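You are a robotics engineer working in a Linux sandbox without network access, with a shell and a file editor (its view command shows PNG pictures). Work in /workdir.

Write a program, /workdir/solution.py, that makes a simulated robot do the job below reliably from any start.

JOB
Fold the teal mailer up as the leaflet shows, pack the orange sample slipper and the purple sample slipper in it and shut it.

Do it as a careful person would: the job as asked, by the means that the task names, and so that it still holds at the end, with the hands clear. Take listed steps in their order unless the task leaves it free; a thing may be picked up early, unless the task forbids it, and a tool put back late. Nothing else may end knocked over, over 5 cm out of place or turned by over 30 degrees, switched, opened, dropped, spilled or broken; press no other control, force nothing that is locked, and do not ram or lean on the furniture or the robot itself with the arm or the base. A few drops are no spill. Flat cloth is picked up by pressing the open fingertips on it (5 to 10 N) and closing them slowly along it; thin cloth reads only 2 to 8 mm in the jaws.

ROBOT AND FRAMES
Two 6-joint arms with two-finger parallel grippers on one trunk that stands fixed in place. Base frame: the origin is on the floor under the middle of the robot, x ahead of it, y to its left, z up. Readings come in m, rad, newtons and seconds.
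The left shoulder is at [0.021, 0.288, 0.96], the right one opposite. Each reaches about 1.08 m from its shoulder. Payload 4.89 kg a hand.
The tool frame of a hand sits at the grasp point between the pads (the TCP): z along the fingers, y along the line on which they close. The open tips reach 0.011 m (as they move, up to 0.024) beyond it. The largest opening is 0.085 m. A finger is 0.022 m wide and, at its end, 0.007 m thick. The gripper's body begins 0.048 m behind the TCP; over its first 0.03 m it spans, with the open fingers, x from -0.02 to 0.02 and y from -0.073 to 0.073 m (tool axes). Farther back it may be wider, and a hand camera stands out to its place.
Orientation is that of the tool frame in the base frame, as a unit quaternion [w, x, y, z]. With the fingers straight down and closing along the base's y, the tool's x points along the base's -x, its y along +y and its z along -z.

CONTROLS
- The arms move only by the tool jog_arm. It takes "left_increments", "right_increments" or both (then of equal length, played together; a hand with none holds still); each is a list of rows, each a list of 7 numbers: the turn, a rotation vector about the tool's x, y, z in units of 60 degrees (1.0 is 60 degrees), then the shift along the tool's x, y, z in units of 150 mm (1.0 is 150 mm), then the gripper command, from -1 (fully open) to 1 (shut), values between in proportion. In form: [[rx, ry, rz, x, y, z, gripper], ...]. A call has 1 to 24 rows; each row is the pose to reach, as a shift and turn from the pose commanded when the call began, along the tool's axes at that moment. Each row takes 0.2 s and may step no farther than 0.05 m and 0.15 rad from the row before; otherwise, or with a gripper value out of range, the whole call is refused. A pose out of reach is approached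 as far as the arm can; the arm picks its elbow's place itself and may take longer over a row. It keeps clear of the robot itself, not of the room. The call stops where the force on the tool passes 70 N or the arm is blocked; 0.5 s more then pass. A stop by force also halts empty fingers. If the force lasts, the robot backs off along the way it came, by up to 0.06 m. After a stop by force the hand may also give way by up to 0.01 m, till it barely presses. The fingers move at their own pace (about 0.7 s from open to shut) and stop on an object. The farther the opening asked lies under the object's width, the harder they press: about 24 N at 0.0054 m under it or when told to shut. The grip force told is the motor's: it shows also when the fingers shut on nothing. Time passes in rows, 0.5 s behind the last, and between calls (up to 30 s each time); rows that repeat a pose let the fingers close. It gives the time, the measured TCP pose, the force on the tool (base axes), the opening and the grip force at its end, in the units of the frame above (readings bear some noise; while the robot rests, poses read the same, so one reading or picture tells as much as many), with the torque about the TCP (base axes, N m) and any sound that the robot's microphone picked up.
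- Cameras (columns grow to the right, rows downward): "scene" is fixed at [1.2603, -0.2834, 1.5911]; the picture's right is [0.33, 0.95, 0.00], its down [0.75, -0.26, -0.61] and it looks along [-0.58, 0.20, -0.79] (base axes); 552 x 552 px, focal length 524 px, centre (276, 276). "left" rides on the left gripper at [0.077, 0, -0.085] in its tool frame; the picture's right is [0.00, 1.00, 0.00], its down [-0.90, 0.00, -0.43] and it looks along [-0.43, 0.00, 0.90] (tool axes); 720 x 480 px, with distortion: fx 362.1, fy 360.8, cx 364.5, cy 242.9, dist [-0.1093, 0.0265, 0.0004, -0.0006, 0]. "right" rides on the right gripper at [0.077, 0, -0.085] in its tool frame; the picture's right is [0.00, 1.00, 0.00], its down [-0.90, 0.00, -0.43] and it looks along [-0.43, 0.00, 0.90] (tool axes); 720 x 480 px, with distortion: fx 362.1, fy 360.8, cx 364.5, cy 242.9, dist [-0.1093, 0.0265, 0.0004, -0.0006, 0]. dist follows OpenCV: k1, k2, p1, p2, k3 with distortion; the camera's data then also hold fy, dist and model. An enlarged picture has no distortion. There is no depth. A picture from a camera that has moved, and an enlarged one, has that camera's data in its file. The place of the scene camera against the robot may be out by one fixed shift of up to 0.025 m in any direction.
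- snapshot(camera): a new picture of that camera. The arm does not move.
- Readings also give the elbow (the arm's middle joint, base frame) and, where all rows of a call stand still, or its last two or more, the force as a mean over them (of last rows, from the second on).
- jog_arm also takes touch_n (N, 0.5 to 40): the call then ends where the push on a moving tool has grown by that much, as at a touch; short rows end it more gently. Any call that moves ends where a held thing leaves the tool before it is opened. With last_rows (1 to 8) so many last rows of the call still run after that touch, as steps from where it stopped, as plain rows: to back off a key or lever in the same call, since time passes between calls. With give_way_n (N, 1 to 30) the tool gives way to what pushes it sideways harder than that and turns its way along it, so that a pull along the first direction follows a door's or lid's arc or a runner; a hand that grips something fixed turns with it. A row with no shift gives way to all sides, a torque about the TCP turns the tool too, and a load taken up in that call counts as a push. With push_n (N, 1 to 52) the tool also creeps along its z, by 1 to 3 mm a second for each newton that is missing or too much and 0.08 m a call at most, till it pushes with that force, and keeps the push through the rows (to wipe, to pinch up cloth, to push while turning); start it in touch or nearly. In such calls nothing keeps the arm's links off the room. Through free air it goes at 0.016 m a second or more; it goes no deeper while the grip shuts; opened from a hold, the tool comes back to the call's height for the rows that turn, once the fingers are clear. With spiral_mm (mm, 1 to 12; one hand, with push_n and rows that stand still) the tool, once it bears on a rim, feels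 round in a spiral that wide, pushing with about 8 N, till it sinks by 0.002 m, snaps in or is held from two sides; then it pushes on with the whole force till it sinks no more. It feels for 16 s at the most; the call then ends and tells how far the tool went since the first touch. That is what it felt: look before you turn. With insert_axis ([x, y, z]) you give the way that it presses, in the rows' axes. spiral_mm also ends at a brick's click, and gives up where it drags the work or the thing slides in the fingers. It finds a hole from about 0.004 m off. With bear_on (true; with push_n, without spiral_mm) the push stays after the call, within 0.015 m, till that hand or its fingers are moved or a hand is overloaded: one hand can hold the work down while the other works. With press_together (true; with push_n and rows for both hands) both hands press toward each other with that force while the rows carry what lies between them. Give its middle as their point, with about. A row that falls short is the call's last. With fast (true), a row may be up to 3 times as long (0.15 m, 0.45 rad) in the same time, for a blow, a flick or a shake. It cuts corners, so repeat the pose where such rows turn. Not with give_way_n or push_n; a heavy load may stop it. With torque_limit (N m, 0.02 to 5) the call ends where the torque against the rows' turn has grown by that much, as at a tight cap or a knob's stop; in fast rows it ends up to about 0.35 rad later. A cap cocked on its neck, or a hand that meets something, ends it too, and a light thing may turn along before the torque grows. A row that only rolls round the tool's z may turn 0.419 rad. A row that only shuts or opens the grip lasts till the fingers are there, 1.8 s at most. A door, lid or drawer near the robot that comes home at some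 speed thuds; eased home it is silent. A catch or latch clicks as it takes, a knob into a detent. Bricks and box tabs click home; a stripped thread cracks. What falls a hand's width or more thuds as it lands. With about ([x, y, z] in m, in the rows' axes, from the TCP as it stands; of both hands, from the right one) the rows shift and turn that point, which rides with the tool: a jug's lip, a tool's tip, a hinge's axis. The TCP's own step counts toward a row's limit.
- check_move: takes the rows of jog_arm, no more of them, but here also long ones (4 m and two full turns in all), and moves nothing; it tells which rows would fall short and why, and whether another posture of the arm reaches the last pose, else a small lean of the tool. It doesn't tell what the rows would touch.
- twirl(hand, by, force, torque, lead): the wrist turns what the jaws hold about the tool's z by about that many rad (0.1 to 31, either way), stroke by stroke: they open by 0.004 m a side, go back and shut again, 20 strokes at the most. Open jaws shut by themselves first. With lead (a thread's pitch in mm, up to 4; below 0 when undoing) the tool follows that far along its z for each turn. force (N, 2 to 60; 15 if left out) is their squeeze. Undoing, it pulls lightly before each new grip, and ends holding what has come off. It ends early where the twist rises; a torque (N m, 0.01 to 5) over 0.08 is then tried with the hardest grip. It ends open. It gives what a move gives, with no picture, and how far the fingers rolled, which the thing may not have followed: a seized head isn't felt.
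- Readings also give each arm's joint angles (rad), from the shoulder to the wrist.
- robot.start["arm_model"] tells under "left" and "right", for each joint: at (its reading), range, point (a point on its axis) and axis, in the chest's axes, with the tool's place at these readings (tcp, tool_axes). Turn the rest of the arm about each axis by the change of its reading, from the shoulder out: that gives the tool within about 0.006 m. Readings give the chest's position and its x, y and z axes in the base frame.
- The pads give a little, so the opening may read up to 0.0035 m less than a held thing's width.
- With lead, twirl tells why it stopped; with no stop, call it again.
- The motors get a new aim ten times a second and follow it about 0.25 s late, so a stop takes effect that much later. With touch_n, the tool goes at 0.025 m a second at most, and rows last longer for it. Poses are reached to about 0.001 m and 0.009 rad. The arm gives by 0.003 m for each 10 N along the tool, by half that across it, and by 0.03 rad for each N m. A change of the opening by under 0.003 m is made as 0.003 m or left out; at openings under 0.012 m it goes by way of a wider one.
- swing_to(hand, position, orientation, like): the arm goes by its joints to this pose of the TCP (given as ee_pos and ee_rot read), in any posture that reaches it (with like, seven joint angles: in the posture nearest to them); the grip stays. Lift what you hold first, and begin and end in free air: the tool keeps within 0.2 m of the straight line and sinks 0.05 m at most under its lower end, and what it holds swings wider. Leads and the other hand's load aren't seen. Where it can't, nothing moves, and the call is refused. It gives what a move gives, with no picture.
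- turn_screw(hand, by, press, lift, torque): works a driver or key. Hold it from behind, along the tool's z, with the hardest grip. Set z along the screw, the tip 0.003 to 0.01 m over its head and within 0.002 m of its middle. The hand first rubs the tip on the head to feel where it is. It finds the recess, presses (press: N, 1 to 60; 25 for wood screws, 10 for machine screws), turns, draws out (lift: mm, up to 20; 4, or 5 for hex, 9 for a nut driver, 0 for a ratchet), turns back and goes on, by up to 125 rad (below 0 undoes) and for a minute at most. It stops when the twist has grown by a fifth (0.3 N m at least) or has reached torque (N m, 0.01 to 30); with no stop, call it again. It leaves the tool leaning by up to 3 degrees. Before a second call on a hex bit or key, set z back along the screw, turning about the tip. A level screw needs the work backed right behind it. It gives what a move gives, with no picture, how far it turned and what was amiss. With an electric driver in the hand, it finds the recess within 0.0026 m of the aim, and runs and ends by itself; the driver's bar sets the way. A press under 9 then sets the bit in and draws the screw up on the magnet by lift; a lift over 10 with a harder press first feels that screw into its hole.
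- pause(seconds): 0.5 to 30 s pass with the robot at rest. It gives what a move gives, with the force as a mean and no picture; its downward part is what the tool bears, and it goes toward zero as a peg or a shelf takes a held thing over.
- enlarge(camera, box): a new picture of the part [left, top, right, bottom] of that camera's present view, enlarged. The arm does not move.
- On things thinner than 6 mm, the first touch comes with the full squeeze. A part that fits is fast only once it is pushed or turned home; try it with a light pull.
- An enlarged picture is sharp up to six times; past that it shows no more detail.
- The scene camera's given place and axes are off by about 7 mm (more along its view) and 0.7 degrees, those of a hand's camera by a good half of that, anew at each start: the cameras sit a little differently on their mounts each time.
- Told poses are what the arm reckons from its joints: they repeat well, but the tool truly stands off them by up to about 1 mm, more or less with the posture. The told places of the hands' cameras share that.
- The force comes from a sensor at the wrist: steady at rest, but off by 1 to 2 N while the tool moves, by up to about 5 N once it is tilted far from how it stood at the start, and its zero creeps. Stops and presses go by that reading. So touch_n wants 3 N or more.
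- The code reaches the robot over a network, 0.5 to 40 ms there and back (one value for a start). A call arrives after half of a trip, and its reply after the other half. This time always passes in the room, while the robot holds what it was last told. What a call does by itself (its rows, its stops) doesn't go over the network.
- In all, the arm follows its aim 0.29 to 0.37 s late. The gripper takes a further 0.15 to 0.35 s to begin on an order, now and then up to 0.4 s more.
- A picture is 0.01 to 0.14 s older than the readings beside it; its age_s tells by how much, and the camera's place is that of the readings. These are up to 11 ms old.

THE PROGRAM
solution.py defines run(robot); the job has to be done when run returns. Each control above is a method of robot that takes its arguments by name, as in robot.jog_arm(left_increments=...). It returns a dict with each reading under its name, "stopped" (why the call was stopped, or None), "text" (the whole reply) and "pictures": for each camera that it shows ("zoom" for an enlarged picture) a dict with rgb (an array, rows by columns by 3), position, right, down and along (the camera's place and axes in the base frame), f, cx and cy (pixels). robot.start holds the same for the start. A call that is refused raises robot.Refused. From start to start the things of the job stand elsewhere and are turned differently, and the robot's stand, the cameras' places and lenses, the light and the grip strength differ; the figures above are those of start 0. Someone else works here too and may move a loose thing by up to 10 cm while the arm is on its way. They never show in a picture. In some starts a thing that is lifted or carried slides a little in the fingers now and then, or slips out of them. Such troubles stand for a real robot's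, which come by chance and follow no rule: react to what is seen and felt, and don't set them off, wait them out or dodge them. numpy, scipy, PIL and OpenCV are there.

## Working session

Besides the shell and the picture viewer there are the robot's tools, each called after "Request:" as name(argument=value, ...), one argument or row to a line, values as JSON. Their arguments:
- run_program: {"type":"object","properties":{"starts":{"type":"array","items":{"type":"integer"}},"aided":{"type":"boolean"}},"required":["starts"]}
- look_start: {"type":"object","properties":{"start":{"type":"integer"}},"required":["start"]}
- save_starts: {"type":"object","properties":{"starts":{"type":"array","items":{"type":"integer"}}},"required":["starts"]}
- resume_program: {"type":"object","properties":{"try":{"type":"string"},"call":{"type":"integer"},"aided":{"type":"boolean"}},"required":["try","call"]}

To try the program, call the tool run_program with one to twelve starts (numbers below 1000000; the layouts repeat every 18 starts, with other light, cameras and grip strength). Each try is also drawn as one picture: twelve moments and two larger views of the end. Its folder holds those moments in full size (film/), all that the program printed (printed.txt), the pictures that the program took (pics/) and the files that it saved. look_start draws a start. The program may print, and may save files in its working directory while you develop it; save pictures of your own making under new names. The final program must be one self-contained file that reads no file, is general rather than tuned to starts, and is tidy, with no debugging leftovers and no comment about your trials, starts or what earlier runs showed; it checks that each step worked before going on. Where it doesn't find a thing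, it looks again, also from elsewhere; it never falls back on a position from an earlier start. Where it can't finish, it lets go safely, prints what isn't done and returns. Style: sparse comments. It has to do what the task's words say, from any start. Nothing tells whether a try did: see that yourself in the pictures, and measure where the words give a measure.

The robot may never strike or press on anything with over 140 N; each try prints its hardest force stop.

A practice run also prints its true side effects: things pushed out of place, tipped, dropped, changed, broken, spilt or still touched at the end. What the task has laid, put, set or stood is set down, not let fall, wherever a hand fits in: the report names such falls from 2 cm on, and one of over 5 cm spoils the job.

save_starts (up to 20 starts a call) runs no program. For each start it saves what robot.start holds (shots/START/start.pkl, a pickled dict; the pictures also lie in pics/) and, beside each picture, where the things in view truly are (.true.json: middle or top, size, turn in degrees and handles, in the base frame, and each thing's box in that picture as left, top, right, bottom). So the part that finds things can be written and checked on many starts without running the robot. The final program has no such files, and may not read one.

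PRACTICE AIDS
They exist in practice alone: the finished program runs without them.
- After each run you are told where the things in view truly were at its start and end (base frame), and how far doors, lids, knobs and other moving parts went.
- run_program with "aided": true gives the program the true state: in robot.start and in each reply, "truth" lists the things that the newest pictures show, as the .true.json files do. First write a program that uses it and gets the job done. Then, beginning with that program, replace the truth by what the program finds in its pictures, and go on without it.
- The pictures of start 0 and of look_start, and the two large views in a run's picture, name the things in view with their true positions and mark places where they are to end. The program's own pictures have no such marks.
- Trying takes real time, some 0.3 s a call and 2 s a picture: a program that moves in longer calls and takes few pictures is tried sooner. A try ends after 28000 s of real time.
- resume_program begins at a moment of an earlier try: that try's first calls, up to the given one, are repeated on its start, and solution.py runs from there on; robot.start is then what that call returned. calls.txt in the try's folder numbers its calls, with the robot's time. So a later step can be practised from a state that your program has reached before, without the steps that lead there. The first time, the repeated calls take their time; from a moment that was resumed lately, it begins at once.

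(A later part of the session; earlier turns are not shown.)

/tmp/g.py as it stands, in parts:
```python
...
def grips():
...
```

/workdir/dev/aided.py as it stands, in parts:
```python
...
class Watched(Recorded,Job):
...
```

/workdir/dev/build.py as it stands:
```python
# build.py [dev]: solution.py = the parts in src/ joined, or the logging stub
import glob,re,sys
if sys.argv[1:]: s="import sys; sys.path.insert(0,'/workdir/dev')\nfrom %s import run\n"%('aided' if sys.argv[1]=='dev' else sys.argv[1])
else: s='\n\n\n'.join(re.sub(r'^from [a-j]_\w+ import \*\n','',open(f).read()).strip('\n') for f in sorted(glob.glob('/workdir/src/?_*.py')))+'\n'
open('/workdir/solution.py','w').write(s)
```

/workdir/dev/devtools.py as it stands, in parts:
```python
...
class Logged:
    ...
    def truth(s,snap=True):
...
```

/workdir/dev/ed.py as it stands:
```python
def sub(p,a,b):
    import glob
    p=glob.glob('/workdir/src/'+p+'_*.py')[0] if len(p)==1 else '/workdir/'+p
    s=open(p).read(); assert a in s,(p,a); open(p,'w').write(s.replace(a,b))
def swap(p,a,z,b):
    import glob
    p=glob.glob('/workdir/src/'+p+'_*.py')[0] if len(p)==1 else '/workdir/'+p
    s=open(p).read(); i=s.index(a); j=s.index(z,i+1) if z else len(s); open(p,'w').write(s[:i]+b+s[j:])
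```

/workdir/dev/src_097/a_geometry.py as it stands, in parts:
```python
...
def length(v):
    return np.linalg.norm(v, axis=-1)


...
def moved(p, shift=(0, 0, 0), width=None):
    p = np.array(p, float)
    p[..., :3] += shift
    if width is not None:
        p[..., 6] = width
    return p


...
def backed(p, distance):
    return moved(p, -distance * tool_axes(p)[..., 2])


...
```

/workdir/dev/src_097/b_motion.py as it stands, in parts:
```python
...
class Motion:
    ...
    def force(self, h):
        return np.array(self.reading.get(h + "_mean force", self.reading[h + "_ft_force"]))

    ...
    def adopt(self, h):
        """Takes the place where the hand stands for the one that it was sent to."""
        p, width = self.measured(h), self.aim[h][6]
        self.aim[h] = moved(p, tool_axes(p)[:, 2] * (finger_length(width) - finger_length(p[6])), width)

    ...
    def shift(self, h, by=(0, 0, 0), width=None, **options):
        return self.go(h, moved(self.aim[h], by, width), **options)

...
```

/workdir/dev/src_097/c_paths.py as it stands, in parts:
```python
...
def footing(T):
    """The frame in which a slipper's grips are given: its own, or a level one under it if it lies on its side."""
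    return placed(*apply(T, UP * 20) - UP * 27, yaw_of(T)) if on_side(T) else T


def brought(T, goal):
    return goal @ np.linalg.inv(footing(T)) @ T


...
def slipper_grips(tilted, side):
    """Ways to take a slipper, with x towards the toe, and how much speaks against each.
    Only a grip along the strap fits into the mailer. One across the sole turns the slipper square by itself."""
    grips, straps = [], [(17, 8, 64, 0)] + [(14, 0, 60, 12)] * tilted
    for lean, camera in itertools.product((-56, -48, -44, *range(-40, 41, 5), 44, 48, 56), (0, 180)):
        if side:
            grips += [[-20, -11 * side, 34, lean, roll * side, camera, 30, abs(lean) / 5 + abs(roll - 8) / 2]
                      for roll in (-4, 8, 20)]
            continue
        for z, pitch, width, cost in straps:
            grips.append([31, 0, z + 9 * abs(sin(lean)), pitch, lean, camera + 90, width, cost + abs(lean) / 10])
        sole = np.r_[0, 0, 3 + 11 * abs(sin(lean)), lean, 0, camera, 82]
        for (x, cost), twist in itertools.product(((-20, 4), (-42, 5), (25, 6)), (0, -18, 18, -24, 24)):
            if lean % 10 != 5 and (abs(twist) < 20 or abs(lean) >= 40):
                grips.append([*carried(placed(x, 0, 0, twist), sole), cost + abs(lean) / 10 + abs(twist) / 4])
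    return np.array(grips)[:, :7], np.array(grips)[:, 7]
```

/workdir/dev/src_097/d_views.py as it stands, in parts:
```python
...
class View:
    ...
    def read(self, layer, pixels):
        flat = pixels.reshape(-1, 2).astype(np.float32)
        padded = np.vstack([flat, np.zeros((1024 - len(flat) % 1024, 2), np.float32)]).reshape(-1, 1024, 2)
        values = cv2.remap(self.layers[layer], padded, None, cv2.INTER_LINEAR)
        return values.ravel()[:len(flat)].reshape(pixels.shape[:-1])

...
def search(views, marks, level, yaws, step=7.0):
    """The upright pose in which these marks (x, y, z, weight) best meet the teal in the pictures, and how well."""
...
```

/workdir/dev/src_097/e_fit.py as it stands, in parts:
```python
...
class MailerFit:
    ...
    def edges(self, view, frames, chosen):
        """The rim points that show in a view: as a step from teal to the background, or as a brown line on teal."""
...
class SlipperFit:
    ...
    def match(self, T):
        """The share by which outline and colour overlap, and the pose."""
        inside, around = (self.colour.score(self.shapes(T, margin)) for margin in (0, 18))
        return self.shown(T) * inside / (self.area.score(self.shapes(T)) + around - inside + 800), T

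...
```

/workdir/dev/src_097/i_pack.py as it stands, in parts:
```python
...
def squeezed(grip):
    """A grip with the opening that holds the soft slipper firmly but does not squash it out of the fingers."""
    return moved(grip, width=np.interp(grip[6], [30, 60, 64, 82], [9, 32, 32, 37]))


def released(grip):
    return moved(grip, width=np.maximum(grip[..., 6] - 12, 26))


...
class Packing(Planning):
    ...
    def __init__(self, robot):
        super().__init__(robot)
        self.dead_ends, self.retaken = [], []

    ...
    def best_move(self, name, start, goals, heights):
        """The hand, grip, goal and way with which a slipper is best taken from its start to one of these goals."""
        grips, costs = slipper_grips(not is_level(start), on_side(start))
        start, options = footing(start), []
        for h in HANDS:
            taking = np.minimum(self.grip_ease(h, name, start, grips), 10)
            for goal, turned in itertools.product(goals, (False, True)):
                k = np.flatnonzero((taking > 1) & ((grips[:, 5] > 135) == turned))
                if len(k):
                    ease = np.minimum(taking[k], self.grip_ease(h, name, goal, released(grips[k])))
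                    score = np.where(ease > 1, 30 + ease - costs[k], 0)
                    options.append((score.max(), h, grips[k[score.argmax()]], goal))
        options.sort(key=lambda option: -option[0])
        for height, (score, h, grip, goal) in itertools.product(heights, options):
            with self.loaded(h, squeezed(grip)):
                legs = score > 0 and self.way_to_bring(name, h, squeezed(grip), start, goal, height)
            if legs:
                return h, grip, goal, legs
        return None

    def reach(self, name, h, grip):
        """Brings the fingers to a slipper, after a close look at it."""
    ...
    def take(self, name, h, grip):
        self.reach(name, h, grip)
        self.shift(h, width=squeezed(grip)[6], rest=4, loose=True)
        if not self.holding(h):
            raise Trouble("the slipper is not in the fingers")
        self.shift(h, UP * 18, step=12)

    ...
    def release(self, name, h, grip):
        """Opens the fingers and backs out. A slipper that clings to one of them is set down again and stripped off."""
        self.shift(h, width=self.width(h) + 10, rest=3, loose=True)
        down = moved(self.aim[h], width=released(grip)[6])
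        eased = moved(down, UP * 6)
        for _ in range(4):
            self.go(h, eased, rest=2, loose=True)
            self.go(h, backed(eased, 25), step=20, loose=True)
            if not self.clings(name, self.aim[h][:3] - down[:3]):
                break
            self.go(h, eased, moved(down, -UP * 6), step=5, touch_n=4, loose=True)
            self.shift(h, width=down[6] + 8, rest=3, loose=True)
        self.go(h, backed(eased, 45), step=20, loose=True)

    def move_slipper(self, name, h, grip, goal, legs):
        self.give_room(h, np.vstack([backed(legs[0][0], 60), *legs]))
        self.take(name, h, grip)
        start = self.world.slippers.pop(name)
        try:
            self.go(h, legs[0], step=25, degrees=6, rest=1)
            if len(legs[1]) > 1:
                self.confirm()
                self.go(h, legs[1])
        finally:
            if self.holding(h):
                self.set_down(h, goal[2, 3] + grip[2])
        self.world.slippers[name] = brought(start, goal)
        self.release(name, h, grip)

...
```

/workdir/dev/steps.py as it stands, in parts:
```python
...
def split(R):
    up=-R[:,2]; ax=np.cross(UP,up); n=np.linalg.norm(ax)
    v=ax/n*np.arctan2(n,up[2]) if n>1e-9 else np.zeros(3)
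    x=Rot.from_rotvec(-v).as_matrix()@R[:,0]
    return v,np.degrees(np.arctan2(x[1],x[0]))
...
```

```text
truly, at the start (base frame, m): teal mailer middle [0.746, -0.161, 0.741], turned -43.0 degrees; orange sample slipper middle [0.459, 0.104, 0.761], turned -86.0 degrees; teal mailer inside top [0.749, -0.158, 0.743], turned -43.0 degrees; purple sample slipper middle [1.091, -0.156, 0.761], turned 99.0 degrees; teal mailer right front ear middle [0.773, -0.32, 0.741], turned to -0.0 degrees (shut 90.0, open 0.0); teal mailer front wall middle [0.679, -0.234, 0.741], turned to 0.0 degrees (shut 90.0, open 0.0); teal mailer right outer wall middle [0.844, -0.251, 0.741], turned to 0.0 degrees (shut 90.0, open 0.0); teal mailer left lid wing middle [0.798, 0.063, 0.741], turned to 0.0 degrees (shut 90.0, open 0.0); teal mailer left front ear middle [0.585, -0.147, 0.741], turned to -0.0 degrees (shut 90.0, open 0.0); teal mailer left back ear middle [0.719, -0.002, 0.741], turned to 0.0 degrees (shut 90.0, open 0.0); teal mailer right wall top middle [0.871, -0.276, 0.741], turned to 0.0 degrees (shut 90.0, open 0.0); teal mailer left inner wall middle [0.596, -0.022, 0.741], turned to 0.0 degrees (shut 90.0, open 0.0); teal mailer right inner wall middle [0.897, -0.3, 0.741], turned to 0.0 degrees (shut 90.0, open 0.0); teal mailer left wall top middle [0.622, -0.046, 0.741], turned to 0.0 degrees (shut 90.0, open 0.0); mailer leaflet middle [0.976, 0.239, 0.873], turned -38.0 degrees; teal mailer left outer wall middle [0.648, -0.071, 0.741], turned to 0.0 degrees (shut 90.0, open 0.0)
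truly, at the end (base frame, m): teal mailer middle [0.746, -0.161, 0.741], turned -43.0 degrees; orange sample slipper middle [0.489, 0.105, 0.761], turned -82.0 degrees; teal mailer inside top [0.749, -0.158, 0.743], turned -43.0 degrees; purple sample slipper middle [1.091, -0.156, 0.761], turned 99.0 degrees; teal mailer left inner wall middle [0.596, -0.022, 0.741], turned to 0.0 degrees (shut 90.0, open 0.0); teal mailer left wall top middle [0.622, -0.046, 0.741], turned to 0.0 degrees (shut 90.0, open 0.0); teal mailer left outer wall middle [0.648, -0.071, 0.741], turned to 0.0 degrees (shut 90.0, open 0.0); teal mailer left back ear middle [0.719, -0.002, 0.741], turned to 0.0 degrees (shut 90.0, open 0.0); teal mailer left front ear middle [0.585, -0.147, 0.741], turned to -0.0 degrees (shut 90.0, open 0.0); teal mailer left lid wing middle [0.798, 0.063, 0.741], turned to 0.0 degrees (shut 90.0, open 0.0); teal mailer back wall middle [0.814, -0.087, 0.741], turned to -0.0 degrees (shut 90.0, open 0.0); teal mailer front wall middle [0.679, -0.234, 0.741], turned to 0.0 degrees (shut 90.0, open 0.0); teal mailer lid middle [0.881, -0.015, 0.741], turned to -0.0 degrees (shut 90.0, open 0.0); teal mailer tuck flap middle [0.945, 0.055, 0.741], turned to -0.0 degrees (shut 90.0, open 0.0)
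truly, parts that move: teal mailer right front ear turns from 90 (shut) to 0 (open) degrees: -0 at the start, -0 to -0 on the way, -0 at the end; teal mailer front wall turns from 90 (shut) to 0 (open) degrees: 0 at the start, 0 to 0 on the way, 0 at the end; teal mailer right outer wall turns from 90 (shut) to 0 (open) degrees: 0 at the start, 0 to 0 on the way, 0 at the end; teal mailer left lid wing turns from 90 (shut) to 0 (open) degrees: 0 at the start, 0 to 0 on the way, 0 at the end; teal mailer left front ear turns from 90 (shut) to 0 (open) degrees: -0 at the start, -0 to -0 on the way, -0 at the end; teal mailer left back ear turns from 90 (shut) to 0 (open) degrees: 0 at the start, 0 to 0 on the way, 0 at the end; teal mailer right wall top turns from 90 (shut) to 0 (open) degrees: 0 at the start, 0 to 0 on the way, 0 at the end; teal mailer left inner wall turns from 90 (shut) to 0 (open) degrees: 0 at the start, 0 to 0 on the way, 0 at the end

start 260: the program crashed; ended at 0 s after 0 calls; force stops 0; side effects: none; picture: runs/103_start260/film.png
truly, at the start (base frame, m): teal mailer middle [0.709, -0.325, 0.741], turned -44.0 degrees; orange sample slipper middle [0.427, -0.06, 0.761], turned 153.0 degrees; teal mailer inside top [0.712, -0.322, 0.743], turned -44.0 degrees; purple sample slipper middle [0.908, -0.556, 0.761], turned -43.0 degrees; teal mailer front wall middle [0.64, -0.397, 0.741], turned to 0.0 degrees (shut 90.0, open 0.0); teal mailer right front ear middle [0.733, -0.484, 0.741], turned to -0.0 degrees (shut 90.0, open 0.0); teal mailer left front ear middle [0.548, -0.308, 0.741], turned to -0.0 degrees (shut 90.0, open 0.0); teal mailer left inner wall middle [0.561, -0.184, 0.741], turned to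 0.0 degrees (shut 90.0, open 0.0); teal mailer left wall top middle [0.586, -0.208, 0.741], turned to 0.0 degrees (shut 90.0, open 0.0); teal mailer left back ear middle [0.684, -0.165, 0.741], turned to 0.0 degrees (shut 90.0, open 0.0); teal mailer left outer wall middle [0.612, -0.233, 0.741], turned to 0.0 degrees (shut 90.0, open 0.0); teal mailer left lid wing middle [0.764, -0.101, 0.741], turned to 0.0 degrees (shut 90.0, open 0.0); teal mailer right outer wall middle [0.805, -0.417, 0.741], turned to 0.0 degrees (shut 90.0, open 0.0); teal mailer right wall top middle [0.831, -0.442, 0.741], turned to 0.0 degrees (shut 90.0, open 0.0); teal mailer right inner wall middle [0.857, -0.466, 0.741], turned to 0.0 degrees (shut 90.0, open 0.0); teal mailer back wall middle [0.778, -0.252, 0.741], turned to -0.0 degrees (shut 90.0, open 0.0)
truly, at the end (base frame, m): teal mailer middle [0.709, -0.325, 0.741], turned -44.0 degrees; orange sample slipper middle [0.427, -0.06, 0.761], turned 153.0 degrees; teal mailer inside top [0.712, -0.322, 0.743], turned -44.0 degrees; purple sample slipper middle [0.908, -0.556, 0.761], turned -43.0 degrees; teal mailer front wall middle [0.64, -0.397, 0.741], turned to 0.0 degrees (shut 90.0, open 0.0); teal mailer right front ear middle [0.733, -0.484, 0.741], turned to -0.0 degrees (shut 90.0, open 0.0); teal mailer left front ear middle [0.548, -0.308, 0.741], turned to -0.0 degrees (shut 90.0, open 0.0); teal mailer left inner wall middle [0.561, -0.184, 0.741], turned to 0.0 degrees (shut 90.0, open 0.0); teal mailer left wall top middle [0.586, -0.208, 0.741], turned to 0.0 degrees (shut 90.0, open 0.0); teal mailer left back ear middle [0.684, -0.165, 0.741], turned to 0.0 degrees (shut 90.0, open 0.0); teal mailer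 left outer wall middle [0.612, -0.233, 0.741], turned to 0.0 degrees (shut 90.0, open 0.0); teal mailer left lid wing middle [0.764, -0.101, 0.741], turned to 0.0 degrees (shut 90.0, open 0.0); teal mailer right outer wall middle [0.805, -0.417, 0.741], turned to 0.0 degrees (shut 90.0, open 0.0); teal mailer right wall top middle [0.831, -0.442, 0.741], turned to 0.0 degrees (shut 90.0, open 0.0); teal mailer right inner wall middle [0.857, -0.466, 0.741], turned to 0.0 degrees (shut 90.0, open 0.0); teal mailer back wall middle [0.778, -0.252, 0.741], turned to -0.0 degrees (shut 90.0, open 0.0)
truly, parts that move: teal mailer front wall turns from 90 (shut) to 0 (open) degrees: 0 at the start, 0 to 0 on the way, 0 at the end; teal mailer right front ear turns from 90 (shut) to 0 (open) degrees: -0 at the start, -0 to -0 on the way, -0 at the end; teal mailer left front ear turns from 90 (shut) to 0 (open) degrees: -0 at the start, -0 to -0 on the way, -0 at the end; teal mailer left inner wall turns from 90 (shut) to 0 (open) degrees: 0 at the start, 0 to 0 on the way, 0 at the end; teal mailer left wall top turns from 90 (shut) to 0 (open) degrees: 0 at the start, 0 to 0 on the way, 0 at the end; teal mailer left back ear turns from 90 (shut) to 0 (open) degrees: 0 at the start, 0 to 0 on the way, 0 at the end; teal mailer left outer wall turns from 90 (shut) to 0 (open) degrees: 0 at the start, 0 to 0 on the way, 0 at the end; teal mailer left lid wing turns from 90 (shut) to 0 (open) degrees: 0 at the start, 0 to 0 on the way, 0 at the end
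Traceback (most recent call last):
ValueError: not enough values to unpack (expected 2, got 0)

During handling of the above exception, another exception occurred:

Traceback (most recent call last):
  File "/workdir/dev/s_grip2.py", line 7, in run
    b.travel('right',pose([400,-450,1150],180,width=85)); b.truth(); W.box[2,3]=739.5
    ~~~~~~~~^^^^^^^^^^^^^^^^^^^^^^^^^^^^^^^^^^^^^^^^^^^^
  File "/workdir/src/f_sight.py", line 53, in travel
    super().travel(h, goal, skip)
    ~~~~~~~~~~~~~~^^^^^^^^^^^^^^^
  File "/workdir/src/b_motion.py", line 244, in travel
    self.go(h, self.route(h, goal, skip), rest=1)
               ~~~~~~~~~~^^^^^^^^^^^^^^^
  File "/workdir/src/b_motion.py", line 203, in route
    if self.clearance(h, goal, skip=skip)[0] < -6:
       ~~~~~~~~~~~~~~^^^^^^^^^^^^^^^^^^^^
  File "/workdir/src/b_motion.py", line 177, in clearance
    room = self.world.room_distance(centres) - radii
           ~~~~~~~~~~~~~~~~~~~~~~~~^^^^^^^^^
  File "/workdir/src/b_motion.py", line 57, in room_distance
    p = apply(np.linalg.inv(self.leaflet), points)
              ~~~~~~~~~~~~~^^^^^^^^^^^^^^
numpy.linalg.LinAlgError: 0-dimensional array given. Array must be at least two-dimensional

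start 266: the program ran to its end; ended at 394 s after 237 calls; force stops 0; side effects: none; picture: runs/103_start266/film.png
truly, at the start (base frame, m): teal mailer middle [0.732, 0.121, 0.741], turned 14.0 degrees; orange sample slipper middle [0.388, 0.255, 0.761], turned 83.0 degrees; teal mailer inside top [0.731, 0.125, 0.743], turned 14.0 degrees; purple sample slipper middle [1.028, 0.281, 0.761], turned -6.0 degrees; teal mailer left lid wing middle [0.574, 0.287, 0.741], turned to 0.0 degrees (shut 90.0, open 0.0); teal mailer tuck flap middle [0.662, 0.405, 0.741], turned to -0.0 degrees (shut 90.0, open 0.0); teal mailer left front ear middle [0.632, -0.006, 0.741], turned to -0.0 degrees (shut 90.0, open 0.0); mailer leaflet middle [0.715, 0.627, 0.873], turned 3.0 degrees; teal mailer lid middle [0.685, 0.313, 0.741], turned to -0.0 degrees (shut 90.0, open 0.0); teal mailer front wall middle [0.756, 0.024, 0.741], turned to 0.0 degrees (shut 90.0, open 0.0); teal mailer left back ear middle [0.585, 0.186, 0.741], turned to 0.0 degrees (shut 90.0, open 0.0); teal mailer left outer wall middle [0.603, 0.089, 0.741], turned to 0.0 degrees (shut 90.0, open 0.0); teal mailer left wall top middle [0.568, 0.08, 0.741], turned to 0.0 degrees (shut 90.0, open 0.0); teal mailer left inner wall middle [0.534, 0.071, 0.741], turned to 0.0 degrees (shut 90.0, open 0.0); teal mailer back wall middle [0.708, 0.218, 0.741], turned to -0.0 degrees (shut 90.0, open 0.0); teal mailer right lid wing middle [0.795, 0.342, 0.741], turned to 0.0 degrees (shut 90.0, open 0.0)
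truly, at the end (base frame, m): teal mailer middle [0.732, 0.121, 0.741], turned 14.0 degrees; orange sample slipper middle [0.41, 0.262, 0.761], turned 81.0 degrees; teal mailer inside top [0.731, 0.125, 0.743], turned 14.0 degrees; purple sample slipper middle [1.028, 0.281, 0.761], turned -6.0 degrees; teal mailer left lid wing middle [0.574, 0.287, 0.741], turned to 0.0 degrees (shut 90.0, open 0.0); teal mailer left back ear middle [0.585, 0.186, 0.741], turned to 0.0 degrees (shut 90.0, open 0.0); teal mailer left inner wall middle [0.534, 0.071, 0.741], turned to 0.0 degrees (shut 90.0, open 0.0); teal mailer left wall top middle [0.568, 0.08, 0.741], turned to 0.0 degrees (shut 90.0, open 0.0); teal mailer left outer wall middle [0.603, 0.089, 0.741], turned to 0.0 degrees (shut 90.0, open 0.0); teal mailer lid middle [0.685, 0.313, 0.741], turned to -0.0 degrees (shut 90.0, open 0.0); teal mailer tuck flap middle [0.662, 0.405, 0.741], turned to -0.0 degrees (shut 90.0, open 0.0); teal mailer back wall middle [0.708, 0.218, 0.741], turned to -0.0 degrees (shut 90.0, open 0.0); teal mailer left front ear middle [0.632, -0.006, 0.741], turned to -0.0 degrees (shut 90.0, open 0.0); teal mailer right lid wing middle [0.795, 0.342, 0.741], turned to 0.0 degrees (shut 90.0, open 0.0)
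truly, parts that move: teal mailer left lid wing turns from 90 (shut) to 0 (open) degrees: 0 at the start, 0 to 0 on the way, 0 at the end; teal mailer tuck flap turns from 90 (shut) to 0 (open) degrees: -0 at the start, -0 to -0 on the way, -0 at the end; teal mailer left front ear turns from 90 (shut) to 0 (open) degrees: -0 at the start, -0 to -0 on the way, -0 at the end; teal mailer lid turns from 90 (shut) to 0 (open) degrees: -0 at the start, -0 to -0 on the way, -0 at the end; teal mailer front wall turns from 90 (shut) to 0 (open) degrees: 0 at the start, 0 to 0 on the way, 0 at the end; teal mailer left back ear turns from 90 (shut) to 0 (open) degrees: 0 at the start, 0 to 0 on the way, 0 at the end; teal mailer left outer wall turns from 90 (shut) to 0 (open) degrees: 0 at the start, 0 to 0 on the way, 0 at the end; teal mailer left wall top turns from 90 (shut) to 0 (open) degrees: 0 at the start, 0 to 0 on the way, 0 at the end

start 269: the program ran to its end; ended at 373 s after 234 calls; force stops 0; side effects: none; picture: runs/103_start269/film.png
truly, at the start (base frame, m): teal mailer middle [0.802, -0.006, 0.741], turned 41.0 degrees; orange sample slipper middle [0.399, -0.01, 0.761], turned -145.0 degrees; teal mailer inside top [0.799, -0.003, 0.743], turned 41.0 degrees; purple sample slipper middle [1.039, -0.03, 0.761], turned -7.0 degrees; mailer leaflet middle [0.719, 0.472, 0.873], turned 1.0 degrees; teal mailer right lid wing middle [0.757, 0.22, 0.741], turned to 0.0 degrees (shut 90.0, open 0.0); teal mailer tuck flap middle [0.61, 0.216, 0.741], turned to -0.0 degrees (shut 90.0, open 0.0); teal mailer left inner wall middle [0.647, -0.14, 0.741], turned to 0.0 degrees (shut 90.0, open 0.0); teal mailer lid middle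 [0.672, 0.144, 0.741], turned to 0.0 degrees (shut 90.0, open 0.0); teal mailer left wall top middle [0.673, -0.117, 0.741], turned to 0.0 degrees (shut 90.0, open 0.0); teal mailer left outer wall middle [0.701, -0.093, 0.741], turned to 0.0 degrees (shut 90.0, open 0.0); teal mailer right back ear middle [0.834, 0.152, 0.741], turned to 0.0 degrees (shut 90.0, open 0.0); teal mailer left back ear middle [0.64, -0.015, 0.741], turned to 0.0 degrees (shut 90.0, open 0.0); teal mailer left front ear middle [0.769, -0.164, 0.741], turned to -0.0 degrees (shut 90.0, open 0.0); teal mailer back wall middle [0.736, 0.07, 0.741], turned to -0.0 degrees (shut 90.0, open 0.0); teal mailer left lid wing middle [0.585, 0.071, 0.741], turned to 0.0 degrees (shut 90.0, open 0.0)
truly, at the end (base frame, m): teal mailer middle [0.802, -0.006, 0.741], turned 41.0 degrees; orange sample slipper middle [0.427, -0.013, 0.761], turned -145.0 degrees; teal mailer inside top [0.799, -0.003, 0.743], turned 41.0 degrees; purple sample slipper middle [1.039, -0.03, 0.761], turned -7.0 degrees; teal mailer left lid wing middle [0.585, 0.071, 0.741], turned to 0.0 degrees (shut 90.0, open 0.0); teal mailer left back ear middle [0.64, -0.015, 0.741], turned to 0.0 degrees (shut 90.0, open 0.0); teal mailer left inner wall middle [0.647, -0.14, 0.741], turned to 0.0 degrees (shut 90.0, open 0.0); teal mailer left wall top middle [0.673, -0.117, 0.741], turned to 0.0 degrees (shut 90.0, open 0.0); teal mailer left outer wall middle [0.701, -0.093, 0.741], turned to 0.0 degrees (shut 90.0, open 0.0); teal mailer lid middle [0.672, 0.144, 0.741], turned to 0.0 degrees (shut 90.0, open 0.0); teal mailer tuck flap middle [0.61, 0.216, 0.741], turned to -0.0 degrees (shut 90.0, open 0.0); teal mailer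 back wall middle [0.736, 0.07, 0.741], turned to -0.0 degrees (shut 90.0, open 0.0); teal mailer left front ear middle [0.769, -0.164, 0.741], turned to -0.0 degrees (shut 90.0, open 0.0); teal mailer right lid wing middle [0.757, 0.22, 0.741], turned to 0.0 degrees (shut 90.0, open 0.0); teal mailer front wall middle [0.867, -0.081, 0.741], turned to 0.0 degrees (shut 90.0, open 0.0); teal mailer right back ear middle [0.834, 0.152, 0.741], turned to 0.0 degrees (shut 90.0, open 0.0)
truly, parts that move: teal mailer right lid wing turns from 90 (shut) to 0 (open) degrees: 0 at the start, 0 to 0 on the way, 0 at the end; teal mailer tuck flap turns from 90 (shut) to 0 (open) degrees: -0 at the start, -0 to -0 on the way, -0 at the end; teal mailer left inner wall turns from 90 (shut) to 0 (open) degrees: 0 at the start, 0 to 0 on the way, 0 at the end; teal mailer lid turns from 90 (shut) to 0 (open) degrees: 0 at the start, 0 to 0 on the way, 0 at the end; teal mailer left wall top turns from 90 (shut) to 0 (open) degrees: 0 at the start, 0 to 0 on the way, 0 at the end; teal mailer left outer wall turns from 90 (shut) to 0 (open) degrees: 0 at the start, 0 to 0 on the way, 0 at the end; teal mailer right back ear turns from 90 (shut) to 0 (open) degrees: 0 at the start, 0 to 0 on the way, 0 at the end; teal mailer left back ear turns from 90 (shut) to 0 (open) degrees: 0 at the start, 0 to 0 on the way, 0 at the end
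```

```bash
cd /workdir && cat > dev/t33.py <<'EOF'
import glob,json,sys,numpy as np
T=[json.loads(l[6:]) for r in sys.argv[1:] for f in sorted(glob.glob(f'/workdir/runs/{r}_*/log.txt')) for l in open(f) if l.startswith('TRIAL')]
print(len(T),'lost',sum(t['lost'] for t in T))
for t in T:
    if t['lost']: print(t['start'],'l%3d x%.1f y%4.1f z%.1f w%.1f'%tuple(t[k] for k in 'lxyzw'),'shut',t.get('shut'),'held' in t,t['why'][19:38])
def rate(name,key,edges):
    print(name,*[f"[{a},{b}): {sum(t['lost'] for t in T if a<=key(t)<b)}/{sum(a<=key(t)<b for t in T)}" for a,b in zip(edges,edges[1:])])
rate('z',lambda t:t['z'],[13,14.5,16,17.5,19]); rate('w',lambda t:t['w'],[31,32,33,34,35]); rate('lean',lambda t:abs(t['l']),[0,5,15,25,35,60])
rate('y*sign',lambda t:t['y']*np.sign(t['l']) if t['l'] else 99,[-4,-2,0,2,4]); rate('x',lambda t:t['x'],[28,29.5,31,33])
ok=[t for t in T if not t['lost']]
for up in (0,2.5):
  for a,b in ((13,15),(15,17),(17,19)):
    S=[t for t in ok if t['up']==up and a<=t['z']<b]; m=np.array([t['moved'] for t in S])
    print('up',up,'z',a,len(S),'moved xy mean %.1f max %.1f'%(np.hypot(*m[:,:2].T).mean(),np.hypot(*m[:,:2].T).max()),'clung',(m[:,2]>8).sum(),'fz down %.1f/%.1f shut %.1f set %.1f open %.1f/%.1f'%(np.mean([t['down'][6] for t in S]),np.max([t['down'][6] for t in S]),np.mean([t['shut'][6] for t in S]),np.mean([t['set'][6] for t in S]),np.mean([t['open'][6] for t in S]),np.max([t['open'][6] for t in S])),'tilt held %.1f/%d'%(np.mean([t['held'][5] for t in S]),np.max([t['held'][5] for t in S])))
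for a in (31,32,33,34): g=[t['held'][1] for t in ok if a<=t['w']<a+1]; print('w',a,'g',np.percentile(g,[0,10,50,90,100]).round(1))
EOF
python3 dev/t33.py 103; grep -h ERR runs/103_*/log.txt | sort | uniq -c; grep -n "MOVED teal" -B2 runs/103_start268/log.txt | cut -c1-200 | head -14
```

```text
260 lost 14
232 l 48 x31.4 y 0.5 z17.3 w34.6 shut [36.9, 5.0, 23.1, 13.5, 18.2, 9.0, 3.1] False (stopped in row 3 (
232 l 48 x31.3 y 0.6 z16.8 w32.9 shut [35.1, 4.4, 23.0, 12.9, 16.4, 10.0, 3.1] False (stopped in row 3 (
232 l 20 x31.7 y 2.4 z13.1 w33.9 shut [40.0, 13.6, 27.7, 3.1, 5.6, 23.0, 9.2] False (stopped in row 15 
236 l 20 x30.7 y-1.0 z17.7 w31.6 shut [35.1, 13.8, 34.8, 0.2, 21.0, 1.0, 2.9] False (stopped in row 7 (
236 l 20 x28.9 y-2.1 z15.7 w32.7 shut [35.7, 11.2, 35.0, -1.8, 17.2, 2.0, 1.6] False (stopped in row 5 (
236 l 20 x28.3 y-2.7 z17.8 w31.3 shut [35.1, 14.3, 35.9, -2.2, 19.7, 3.0, 3.3] False (stopped in row 4 (
258 l 10 x31.5 y-1.4 z17.3 w31.5 shut [34.7, 15.0, 35.2, 1.1, 16.6, 3.0, 1.4] False (stopped in row 4 (
264 l 20 x32.8 y-0.7 z18.9 w31.8 shut [36.0, 7.6, 26.6, -0.1, 21.6, 2.0, 1.9] False (stopped in row 4 (
265 l 10 x31.5 y-2.6 z18.0 w33.8 shut [36.3, 4.4, 25.3, 9.2, 13.0, 17.0, 18.5] False (stopped in row 3 (
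268 l 20 x31.8 y-2.3 z13.8 w31.0 shut [35.2, 11.0, 35.4, 0.3, 16.6, 2.0, 9.4] False (stopped in row 9 (
268 l 40 x32.2 y 2.6 z15.0 w32.8 shut [41.6, 23.7, 27.9, 10.3, 15.0, 12.0, 7.8] False (stopped in row 3 (
268 l 40 x32.8 y 2.8 z13.6 w32.3 shut [40.0, 16.7, 21.9, 12.6, 21.1, 1.0, 10.1] False (stopped in row 3 (
268 l 40 x29.9 y 0.9 z18.0 w33.4 shut [37.2, 12.0, 32.0, 11.1, 20.2, 7.0, 7.6] False (stopped in row 3 (
269 l 10 x31.0 y-2.9 z19.0 w32.5 shut [38.1, 11.9, 27.0, -2.8, 21.8, 1.0, 0.9] False (stopped in row 5 (
z [13,14.5): 3/64 [14.5,16): 2/61 [16,17.5): 3/67 [17.5,19): 6/68
w [31,32): 5/68 [32,33): 5/63 [33,34): 3/66 [34,35): 1/63
lean [0,5): 0/62 [5,15): 3/43 [15,25): 6/93 [25,35): 0/25 [35,60): 5/37
y*sign [-4,-2): 5/49 [-2,0): 3/57 [0,2): 3/45 [2,4): 3/47
x [28,29.5): 2/78 [29.5,31): 2/74 [31,33): 10/108
up 0 z 13 45 moved xy mean 6.5 max 10.6 clung 0 fz down 5.7/10.0 shut 4.6 set 1.1 open 1.4/7.2 tilt held 2.2/7
up 0 z 15 40 moved xy mean 7.3 max 10.6 clung 1 fz down 4.8/9.1 shut 2.3 set 0.6 open 1.3/6.4 tilt held 1.8/3
up 0 z 17 43 moved xy mean 7.0 max 12.0 clung 0 fz down 3.0/6.9 shut 2.1 set 0.8 open 0.8/4.1 tilt held 1.9/8
up 2.5 z 13 39 moved xy mean 6.7 max 9.4 clung 0 fz down 5.6/11.7 shut 4.6 set 0.9 open 0.5/1.9 tilt held 2.4/6
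up 2.5 z 15 38 moved xy mean 7.9 max 10.2 clung 1 fz down 4.6/7.6 shut 2.5 set 0.9 open 0.7/3.4 tilt held 2.0/3
up 2.5 z 17 41 moved xy mean 6.6 max 10.3 clung 0 fz down 3.0/7.3 shut 1.6 set 0.9 open 1.0/5.0 tilt held 1.9/10
w 31 g [ 7.8  8.5 11.2 15.5 19.5]
w 32 g [ 0.   7.5 10.4 13.3 17.5]
w 33 g [ 0.1  6.4  8.4 11.9 14. ]
w 34 g [ 0.1  5.4  7.4 10.3 13.6]
32-#22 trial L[-108.9  260.    28. ] f[0.4 0.5 0.8] w65  | BOX [-4.1 -2.8  1.5] -0.6 tilt 0 
33-#23 trial L[-110.3  260.    20. ] f[ 1.8 -2.5  7.9] w66 g3  | BOX [-4.1 -2.8  2.5] -0.6 tilt 0 
34:   MOVED teal mailer [693. -53. 742.  55.] -> [685. -58. 742.  54.] tilt 0
--
59-#40 trial L[-115.5  256.3   30. ] f[0.4 0.4 0.5] w64  | BOX [-11.4   0.7   2.5] -1.6 tilt 0 
60-#41 trial L[-115.8  257.    20.4] f[ 0.1 -0.3  5.7] w64  | BOX [-11.4   0.7   2.5] -1.6 tilt 0 
61:   MOVED teal mailer [686. -57. 742.  54.] -> [677. -62. 742.  52.] tilt 0
--
73-#49 trial L[-115.   257.6   29.1] f[0.5 0.3 0.3] w65  | BOX [-18.9   2.9   2.5] -4.6 tilt 0 
74-#50 trial L[-115.   257.9   20.1] f[ 0.8 -0.7  5.7] w66  | BOX [-18.9   2.9   2.5] -4.6 tilt 0 
75:   MOVED teal mailer [680. -62. 742.  51.] -> [671. -70. 741.  49.] tilt 0
--
86-#58 trial L[-111.9  260.3   26.9] f[ 0.3 -0.1  0.6] w64  | BOX [-30.6   5.8   2.5] -6.6 tilt 0 
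87-#59 trial L[-112.2  260.1   18.8] f[ 0.5 -1.   6.9] w65  | BOX [-30.6   5.8   2.5] -6.6 tilt 0 
```

```bash
cd /workdir && python3 - <<'EOF'
import glob,json,collections,numpy as np
T=[json.loads(l[6:]) for f in sorted(glob.glob('/workdir/runs/103_*/log.txt')) for l in open(f) if l.startswith('TRIAL')]
C=[t for t in T if t['start'] not in (232,268)]
for lo,hi in ((-60,-25),(-25,-5),(-5,5),(5,25),(25,60)):
    print(lo,hi,*[f"y{a}..{b}: {sum(t['lost'] for t in C if lo<t['l']<hi and a<=t['y']<b)}/{sum(1 for t in C if lo<t['l']<hi and a<=t['y']<b)}" for a,b in ((-4,0),(0,4))])
for t in T:
    if any(t.get(k,[0,9])[1]<3.5 for k in ('shut','held','set')): print(t['start'],'l%d w%.1f'%(t['l'],t['w']),'shut',t['shut'],'held',t.get('held'),'set',t.get('set'))
print(np.percentile([t['held'][0]-t['w'] for t in T if 'held' in t],[0,1,5,50,100]).round(1))
for t in T:
    if not t['lost'] and t['moved'][2]>8: print('clung',t['start'],t['l'],round(t['x'],1),round(t['y'],1),round(t['z'],1),t['up'],t['moved'])
EOF
grep -n "holding" src/*.py | cut -c1-150
python3 - <<'EOF'
import glob,re
n=0;m=0
for f in sorted(glob.glob('/workdir/runs/0[5-9]*_start*/log.txt')):
    L=open(f).read().split('\n')
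    for i,l in enumerate(L):
        if re.match(r'#\d+ (move_slipper<pack|move_slipper<set_aside) [LR]',l) and re.search(r' w3[4-9] ',l) and 'STOP' not in l:
            n+=1
            if not re.search(r' g\d+ ',l): m+=1; print(f[14:26],l[:85],'|',L[i+1][:60])
print(n,m)
EOF
```

```text
-60 -25 y-4..0: 0/8 y0..4: 0/13
-25 -5 y-4..0: 0/24 y0..4: 0/27
-5 5 y-4..0: 0/28 y0..4: 0/20
5 25 y-4..0: 7/30 y0..4: 0/29
25 60 y-4..0: 0/14 y0..4: 0/15
265 l48 w34.2 shut [34.3, 1.1, 19.5, 15.8, 23.3, 1.0, 1.2] held [34.0, 0.1, 14.2, 14.4, 38.9, 0.0, -2.5] set [34.0, 0.1, 14.7, 14.6, 27.7, 0.0, -2.3]
266 l48 w33.7 shut [33.6, 0.7, 18.8, 16.2, 22.6, 1.0, 6.6] held [33.6, 0.1, 13.0, 17.8, 39.4, 0.0, 3.9] set [33.2, 0.0, 12.8, 17.8, 21.6, 0.0, 4.7]
269 l48 w32.0 shut [33.2, 2.2, 20.7, 16.1, 20.1, 3.0, 6.0] held [31.9, 0.0, 14.1, 16.5, 38.5, 0.0, -0.9] set [31.9, 0.3, 14.2, 16.6, 20.8, 0.0, 0.1]
[-0.2  0.6  2.2  3.3  7.5]
clung 265 20.0 30.4 3.4 15.5 2.5 [2.0, 10.0, 33.0]
clung 266 -10.0 31.4 -1.6 16.3 0.0 [-2.0, 6.0, 34.0]
src/b_motion.py:108:    def holding(self, h):
src/b_motion.py:153:                if "left the tool" not in why or not (loose or any(map(self.holding, rows))):
src/g_steps.py:35:        """The pose for holding the card down that leaves most room, also to the other hand on its path."""
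src/h_plan.py:16:    """For each fold: poses of the working hand, taken to be the right one, and a pose of the holding hand."""
src/i_pack.py:127:        if not self.holding(h):
src/i_pack.py:187:            if self.holding(h):
051_start21/ #42 move_slipper<set_aside L[-225.9  449.9   39.2] f[ 0.6  0.7 -0.7] w34   |    MOVED orange sample slipper [283. -67. 785.   1.] -> [284
051_start24/ #403 move_slipper<set_aside R[247.5 271.5  28.8] f[0.5 0.4 0.4] w34 B=89 lfe=90 lT=79 |    MOVED purple sample slipper [ 828. -192.  779.  140.] -> 
051_start24/ #458 move_slipper<pack L[ 13.4 -31.3 111.6] f[ 0.2  0.4 -0.1] w34 F=89 B=89 lT=78 lI= |    MOVED orange sample slipper [ 491.   24.  854. -176.] -> 
051_start26/ #45 move_slipper<set_aside L[-393.   394.1   37.2] f[ 0.2  0.3 -0.3] w34   |    MOVED orange sample slipper [669. 209. 783. -50.] -> [669
051_start28/ #583 move_slipper<pack R[-13.6  39.4  96.7] f[-0.4  0.6  0.7] w34 F=90 B=89 lfe=90 lO |    MOVED purple sample slipper [542.   2. 835.   2.] -> [542
362 5
```

```bash
cd /workdir && python3 - <<'EOF'
import glob,json,collections,numpy as np,re
T=[json.loads(l[6:]) for f in sorted(glob.glob('/workdir/runs/103_*/log.txt')) for l in open(f) if l.startswith('TRIAL')]
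for t in sorted(T,key=lambda t:(t['l'],t['y'])):
    if abs(t['l'])>=40: print(t['start'],'l%3d x%.1f y%4.1f z%.1f w%.1f'%tuple(t[k] for k in 'lxyzw'),'fz',t['down'][6],'y',t['shut'][3],'MISS'*(t['lost'] or t['held'][1]<2))
C=collections.Counter()
for f in sorted(glob.glob('/workdir/runs/0[789]*_start*/log.txt')):
    for l in open(f):
        m=re.match(r'take (\w)\w+ (\w)\w+ \[(.*)\]',l)
        if m:
            g=[float(x) for x in m[3].split()]
            if 55<g[6]<70: C[m[1],int(g[4])]+=1
print(sorted(C.items()))
EOF
```

```text
266 l-48 x32.0 y-0.6 z15.0 w33.0 fz -0.5 y -8.0 
236 l-48 x29.7 y 0.0 z13.5 w33.6 fz 3.8 y -6.2 
258 l-48 x29.6 y 0.2 z15.3 w34.6 fz 7.7 y -1.5 
266 l-48 x29.0 y 0.8 z16.7 w32.1 fz 5.7 y -0.7 
258 l-48 x28.3 y 2.1 z17.9 w34.6 fz 4.7 y 4.3 
165 l-48 x31.4 y 2.1 z18.4 w33.3 fz 1.0 y 0.8 
165 l-48 x29.8 y 3.2 z16.2 w32.6 fz 4.2 y 2.0 
258 l-40 x31.5 y-2.9 z16.7 w31.1 fz 4.6 y -3.8 
258 l-40 x29.1 y-1.5 z13.4 w32.7 fz 10.0 y -2.5 
258 l-40 x31.6 y 2.9 z16.5 w34.4 fz 4.6 y 3.8 
258 l-40 x31.5 y 3.4 z17.4 w32.9 fz 4.0 y 2.5 
138 l 40 x28.3 y-3.8 z17.8 w32.9 fz 5.6 y -2.8 
268 l 40 x32.2 y-3.8 z13.5 w34.0 fz 3.4 y 1.6 
265 l 40 x32.3 y-3.5 z14.6 w34.6 fz 0.5 y 1.7 
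232 l 40 x28.3 y-2.8 z14.0 w32.1 fz 1.2 y 4.8 
258 l 40 x32.4 y-1.6 z13.9 w31.5 fz 1.7 y 4.5 
138 l 40 x28.0 y-0.5 z17.1 w34.9 fz 5.2 y 0.9 
165 l 40 x29.2 y-0.2 z16.2 w34.7 fz 8.4 y 2.7 
268 l 40 x32.5 y-0.0 z18.5 w32.9 fz 1.7 y 4.1 
264 l 40 x32.9 y 0.0 z16.6 w32.4 fz -0.4 y 3.7 
264 l 40 x30.3 y 0.6 z13.2 w31.9 fz 7.0 y 3.9 
268 l 40 x29.9 y 0.9 z18.0 w33.4 fz 2.9 y 11.1 MISS
165 l 40 x28.6 y 0.9 z17.0 w31.8 fz 4.3 y 2.0 
266 l 40 x29.9 y 2.2 z16.6 w33.3 fz 7.9 y 3.9 
268 l 40 x32.2 y 2.6 z15.0 w32.8 fz 7.9 y 10.3 MISS
268 l 40 x32.8 y 2.8 z13.6 w32.3 fz 10.5 y 12.6 MISS
269 l 40 x29.4 y 3.6 z16.4 w31.8 fz 2.9 y 6.5 
138 l 48 x31.3 y-2.9 z17.2 w33.7 fz 4.8 y -1.3 
232 l 48 x30.1 y-2.6 z16.0 w31.2 fz 4.7 y 0.9 
266 l 48 x31.5 y-2.3 z13.6 w34.7 fz 6.4 y 3.0 
232 l 48 x30.5 y-1.5 z17.6 w31.7 fz 6.9 y 4.4 
232 l 48 x31.4 y 0.5 z17.3 w34.6 fz 0.2 y 13.5 MISS
266 l 48 x29.9 y 0.6 z14.7 w33.7 fz 10.0 y 16.2 MISS
232 l 48 x31.3 y 0.6 z16.8 w32.9 fz 0.3 y 12.9 MISS
266 l 48 x32.1 y 1.0 z14.0 w33.2 fz 8.1 y 8.1 
269 l 48 x29.6 y 2.8 z13.7 w32.0 fz 3.6 y 16.1 MISS
265 l 48 x33.0 y 3.4 z14.3 w34.2 fz 0.4 y 15.8 MISS
[(('o', -56), 1), (('o', -20), 15), (('o', -15), 1), (('o', -5), 2), (('o', 0), 26), (('o', 10), 1), (('o', 20), 12), (('p', -56), 1), (('p', -48), 1), (('p', 0), 23), (('p', 5), 1), (('p', 10), 2), (('p', 15), 3), (('p', 25), 1), (('p', 30), 3), (('p', 35), 1), (('p', 48), 3)]
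```

```bash
cd /workdir/dev && grep -n "failed_grips" ../src/*.py; python3 - <<'EOF'
from ed import *
sub('c',"""[], [(17, 8, 64, 0)] +""","""[], [(16, 8, 64, 0)] +""")
sub('c',"""        for z, pitch, width, cost in straps:
            grips.append([31, 0, z + 9 * abs(sin(lean)),""","""        y = np.sign(lean) * np.interp(abs(lean), (0, 10, 25, 40, 48), (0, 2.5, 2.5, -1.5, -3))
        for z, pitch, width, cost in straps:
            grips.append([31, y, z + 9 * abs(sin(lean)),""")
sub('i',"[9, 32, 32, 37]","[9, 32, 33, 37]")
sub('i',"self.dead_ends, self.retaken = [], []","self.dead_ends, self.retaken, self.failed_grips = [], [], []")
sub('i',"""        start, options = footing(start), []
""","""        costs += 5 * sum(length((grips - failed)[:, :5]) < 8 for failed in self.failed_grips[1:])
        start, options = footing(start), []
""")
sub('i',"""        self.reach(name, h, grip)
        self.shift(h, width=squeezed""","""        self.reach(name, h, grip)
        self.failed_grips.append(grip)  # until the slipper has been set down
        self.shift(h, width=squeezed""")
sub('i',"""        self.world.slippers[name] = brought(start, goal)
        self.release""","""        self.world.slippers[name], self.failed_grips = brought(start, goal), []
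        self.release""")
sub('i',"""        self.shift(h, width=self.width(h) + 10, rest=3, loose=True)
        down = moved(self.aim[h], width=released(grip)[6])
        eased = moved(down, UP * 6)
""","""        down = moved(self.aim[h], width=released(grip)[6])
        eased = moved(down, UP * 6)
        self.shift(h, UP * 2.5, self.width(h) + 10, rest=3, loose=True)
""")
EOF
cat > s_265.py <<'EOF'
from aided import *
def run(robot):
    b=Watched(robot); b.truth(False); h='left'; t=lambda: b.seen['orange sample slipper']
    def say(): print(b.width(h),b.force(h),t()['centre'],t()['tilt'])
    say(); b.aim[h][6]=32; b.adopt(h); down=moved(b.aim[h],width=52); eased=moved(down,UP*6)
    b.shift(h,UP*2.5,b.width(h)+10,rest=3,loose=True); say()
    b.go(h,eased,rest=2,loose=True); say(); b.go(h,backed(eased,25),step=20,loose=True); say()
EOF
cd ..; python3 dev/build.py s_265; sed -n 38,43p runs/097_start265/calls.txt; cat dev/mc.sh; tail -5 runs/100_start265/log.txt | cut -c1-200; (bash dev/mc.sh 1 1 > /tmp/mc_new.txt 2>&1 &)
```

```text
38 71.0 s jog_arm
39 72.6 s jog_arm
40 74.1 s jog_arm
41 75.2 s jog_arm
42 76.8 s jog_arm
43 78.1 s jog_arm
#!/bin/bash
# mc.sh FROM TO: jittered dry runs of all layouts
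cd /workdir/dev; export OMP_NUM_THREADS=1 OPENBLAS_NUM_THREADS=1; mkdir -p /tmp/mc
for s in $(seq $1 $2); do for i in $(seq 0 17); do echo $s $i; done; done | xargs -P2 -L1 sh -c 'timeout 900 python3 t18.py $0 $1 > /tmp/mc/$0_$1.txt 2>&1'tail: cannot open 'runs/100_start265/log.txt' for reading: No such file or directory
```

Request:
resume_program(
  try="097_start265",
  call=40,
  aided=true,
)

```text
start 265: the program ran to its end; ended at 78 s after 3 calls; force stops 0; side effects: none; picture: runs/104_start265/film.png
truly, at the start (base frame, m): teal mailer middle [0.779, 0.025, 0.741], turned 13.0 degrees; orange sample slipper middle [0.4, -0.007, 0.761], turned -103.0 degrees; teal mailer inside top [0.778, 0.029, 0.743], turned 13.0 degrees; purple sample slipper middle [1.065, 0.185, 0.761], turned 26.0 degrees; teal mailer left inner wall middle [0.58, -0.02, 0.741], turned to 0.0 degrees (shut 90.0, open 0.0); teal mailer left front ear middle [0.676, -0.099, 0.741], turned to -0.0 degrees (shut 90.0, open 0.0); mailer leaflet middle [0.713, 0.483, 0.873], turned -1.0 degrees; teal mailer left wall top middle [0.614, -0.012, 0.741], turned to 0.0 degrees (shut 90.0, open 0.0); teal mailer left outer wall middle [0.649, -0.004, 0.741], turned to 0.0 degrees (shut 90.0, open 0.0); teal mailer left lid wing middle [0.624, 0.195, 0.741], turned to 0.0 degrees (shut 90.0, open 0.0); teal mailer tuck flap middle [0.715, 0.311, 0.741], turned to -0.0 degrees (shut 90.0, open 0.0); teal mailer lid middle [0.736, 0.219, 0.741], turned to -0.0 degrees (shut 90.0, open 0.0); teal mailer left back ear middle [0.633, 0.093, 0.741], turned to 0.0 degrees (shut 90.0, open 0.0); teal mailer front wall middle [0.801, -0.072, 0.741], turned to 0.0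 degrees (shut 90.0, open 0.0); teal mailer back wall middle [0.757, 0.123, 0.741], turned to -0.0 degrees (shut 90.0, open 0.0)
truly, at the end (base frame, m): teal mailer middle [0.779, 0.025, 0.742], turned 13.0 degrees; orange sample slipper middle [0.345, 0.265, 0.761], turned 1.0 degrees; teal mailer inside top [0.779, 0.029, 0.743], turned 13.0 degrees; purple sample slipper middle [1.065, 0.185, 0.761], turned 26.0 degrees; teal mailer left lid wing middle [0.624, 0.195, 0.741], turned to 0.0 degrees (shut 90.0, open 0.0); teal mailer left back ear middle [0.633, 0.093, 0.742], turned to 0.0 degrees (shut 90.0, open 0.0); teal mailer tuck flap middle [0.715, 0.311, 0.741], turned to -0.0 degrees (shut 90.0, open 0.0); teal mailer left front ear middle [0.676, -0.099, 0.742], turned to 0.0 degrees (shut 90.0, open 0.0); teal mailer left wall top middle [0.614, -0.012, 0.742], turned to -0.0 degrees (shut 90.0, open 0.0); teal mailer left outer wall middle [0.649, -0.004, 0.742], turned to 0.0 degrees (shut 90.0, open 0.0); teal mailer left inner wall middle [0.58, -0.02, 0.742], turned to -0.0 degrees (shut 90.0, open 0.0); teal mailer lid middle [0.736, 0.219, 0.741], turned to 0.0 degrees (shut 90.0, open 0.0); mailer leaflet middle [0.713, 0.483, 0.873], turned -1.0 degrees; teal mailer front wall middle [0.801, -0.072, 0.741], turned to -0.0 degrees (shut 90.0, open 0.0)
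truly, parts that move: teal mailer left inner wall turns from 90 (shut) to 0 (open) degrees: 0 at the start, 0 to 0 on the way, -0 at the end; teal mailer left front ear turns from 90 (shut) to 0 (open) degrees: -0 at the start, -0 to -0 on the way, 0 at the end; teal mailer left wall top turns from 90 (shut) to 0 (open) degrees: 0 at the start, 0 to 0 on the way, -0 at the end; teal mailer left outer wall turns from 90 (shut) to 0 (open) degrees: 0 at the start, 0 to 0 on the way, 0 at the end; teal mailer left lid wing turns from 90 (shut) to 0 (open) degrees: 0 at the start, 0 to 0 on the way, 0 at the end; teal mailer tuck flap turns from 90 (shut) to 0 (open) degrees: -0 at the start, -0 to -0 on the way, -0 at the end; teal mailer lid turns from 90 (shut) to 0 (open) degrees: -0 at the start, -0 to -0 on the way, 0 at the end; teal mailer left back ear turns from 90 (shut) to 0 (open) degrees: 0 at the start, 0 to 0 on the way, 0 at the end
35.6 [-0.6  0.   0.2] [0.343, 0.256, 0.764] 2
45.900000000000006 [-0.4 -0.1  0.4] [0.345, 0.265, 0.761] 0
52.1 [ 0.   0.2 -0.2] [0.345, 0.265, 0.761] 0
51.5 [-0.3 -0.2 -0.6] [0.345, 0.265, 0.761] 0
```

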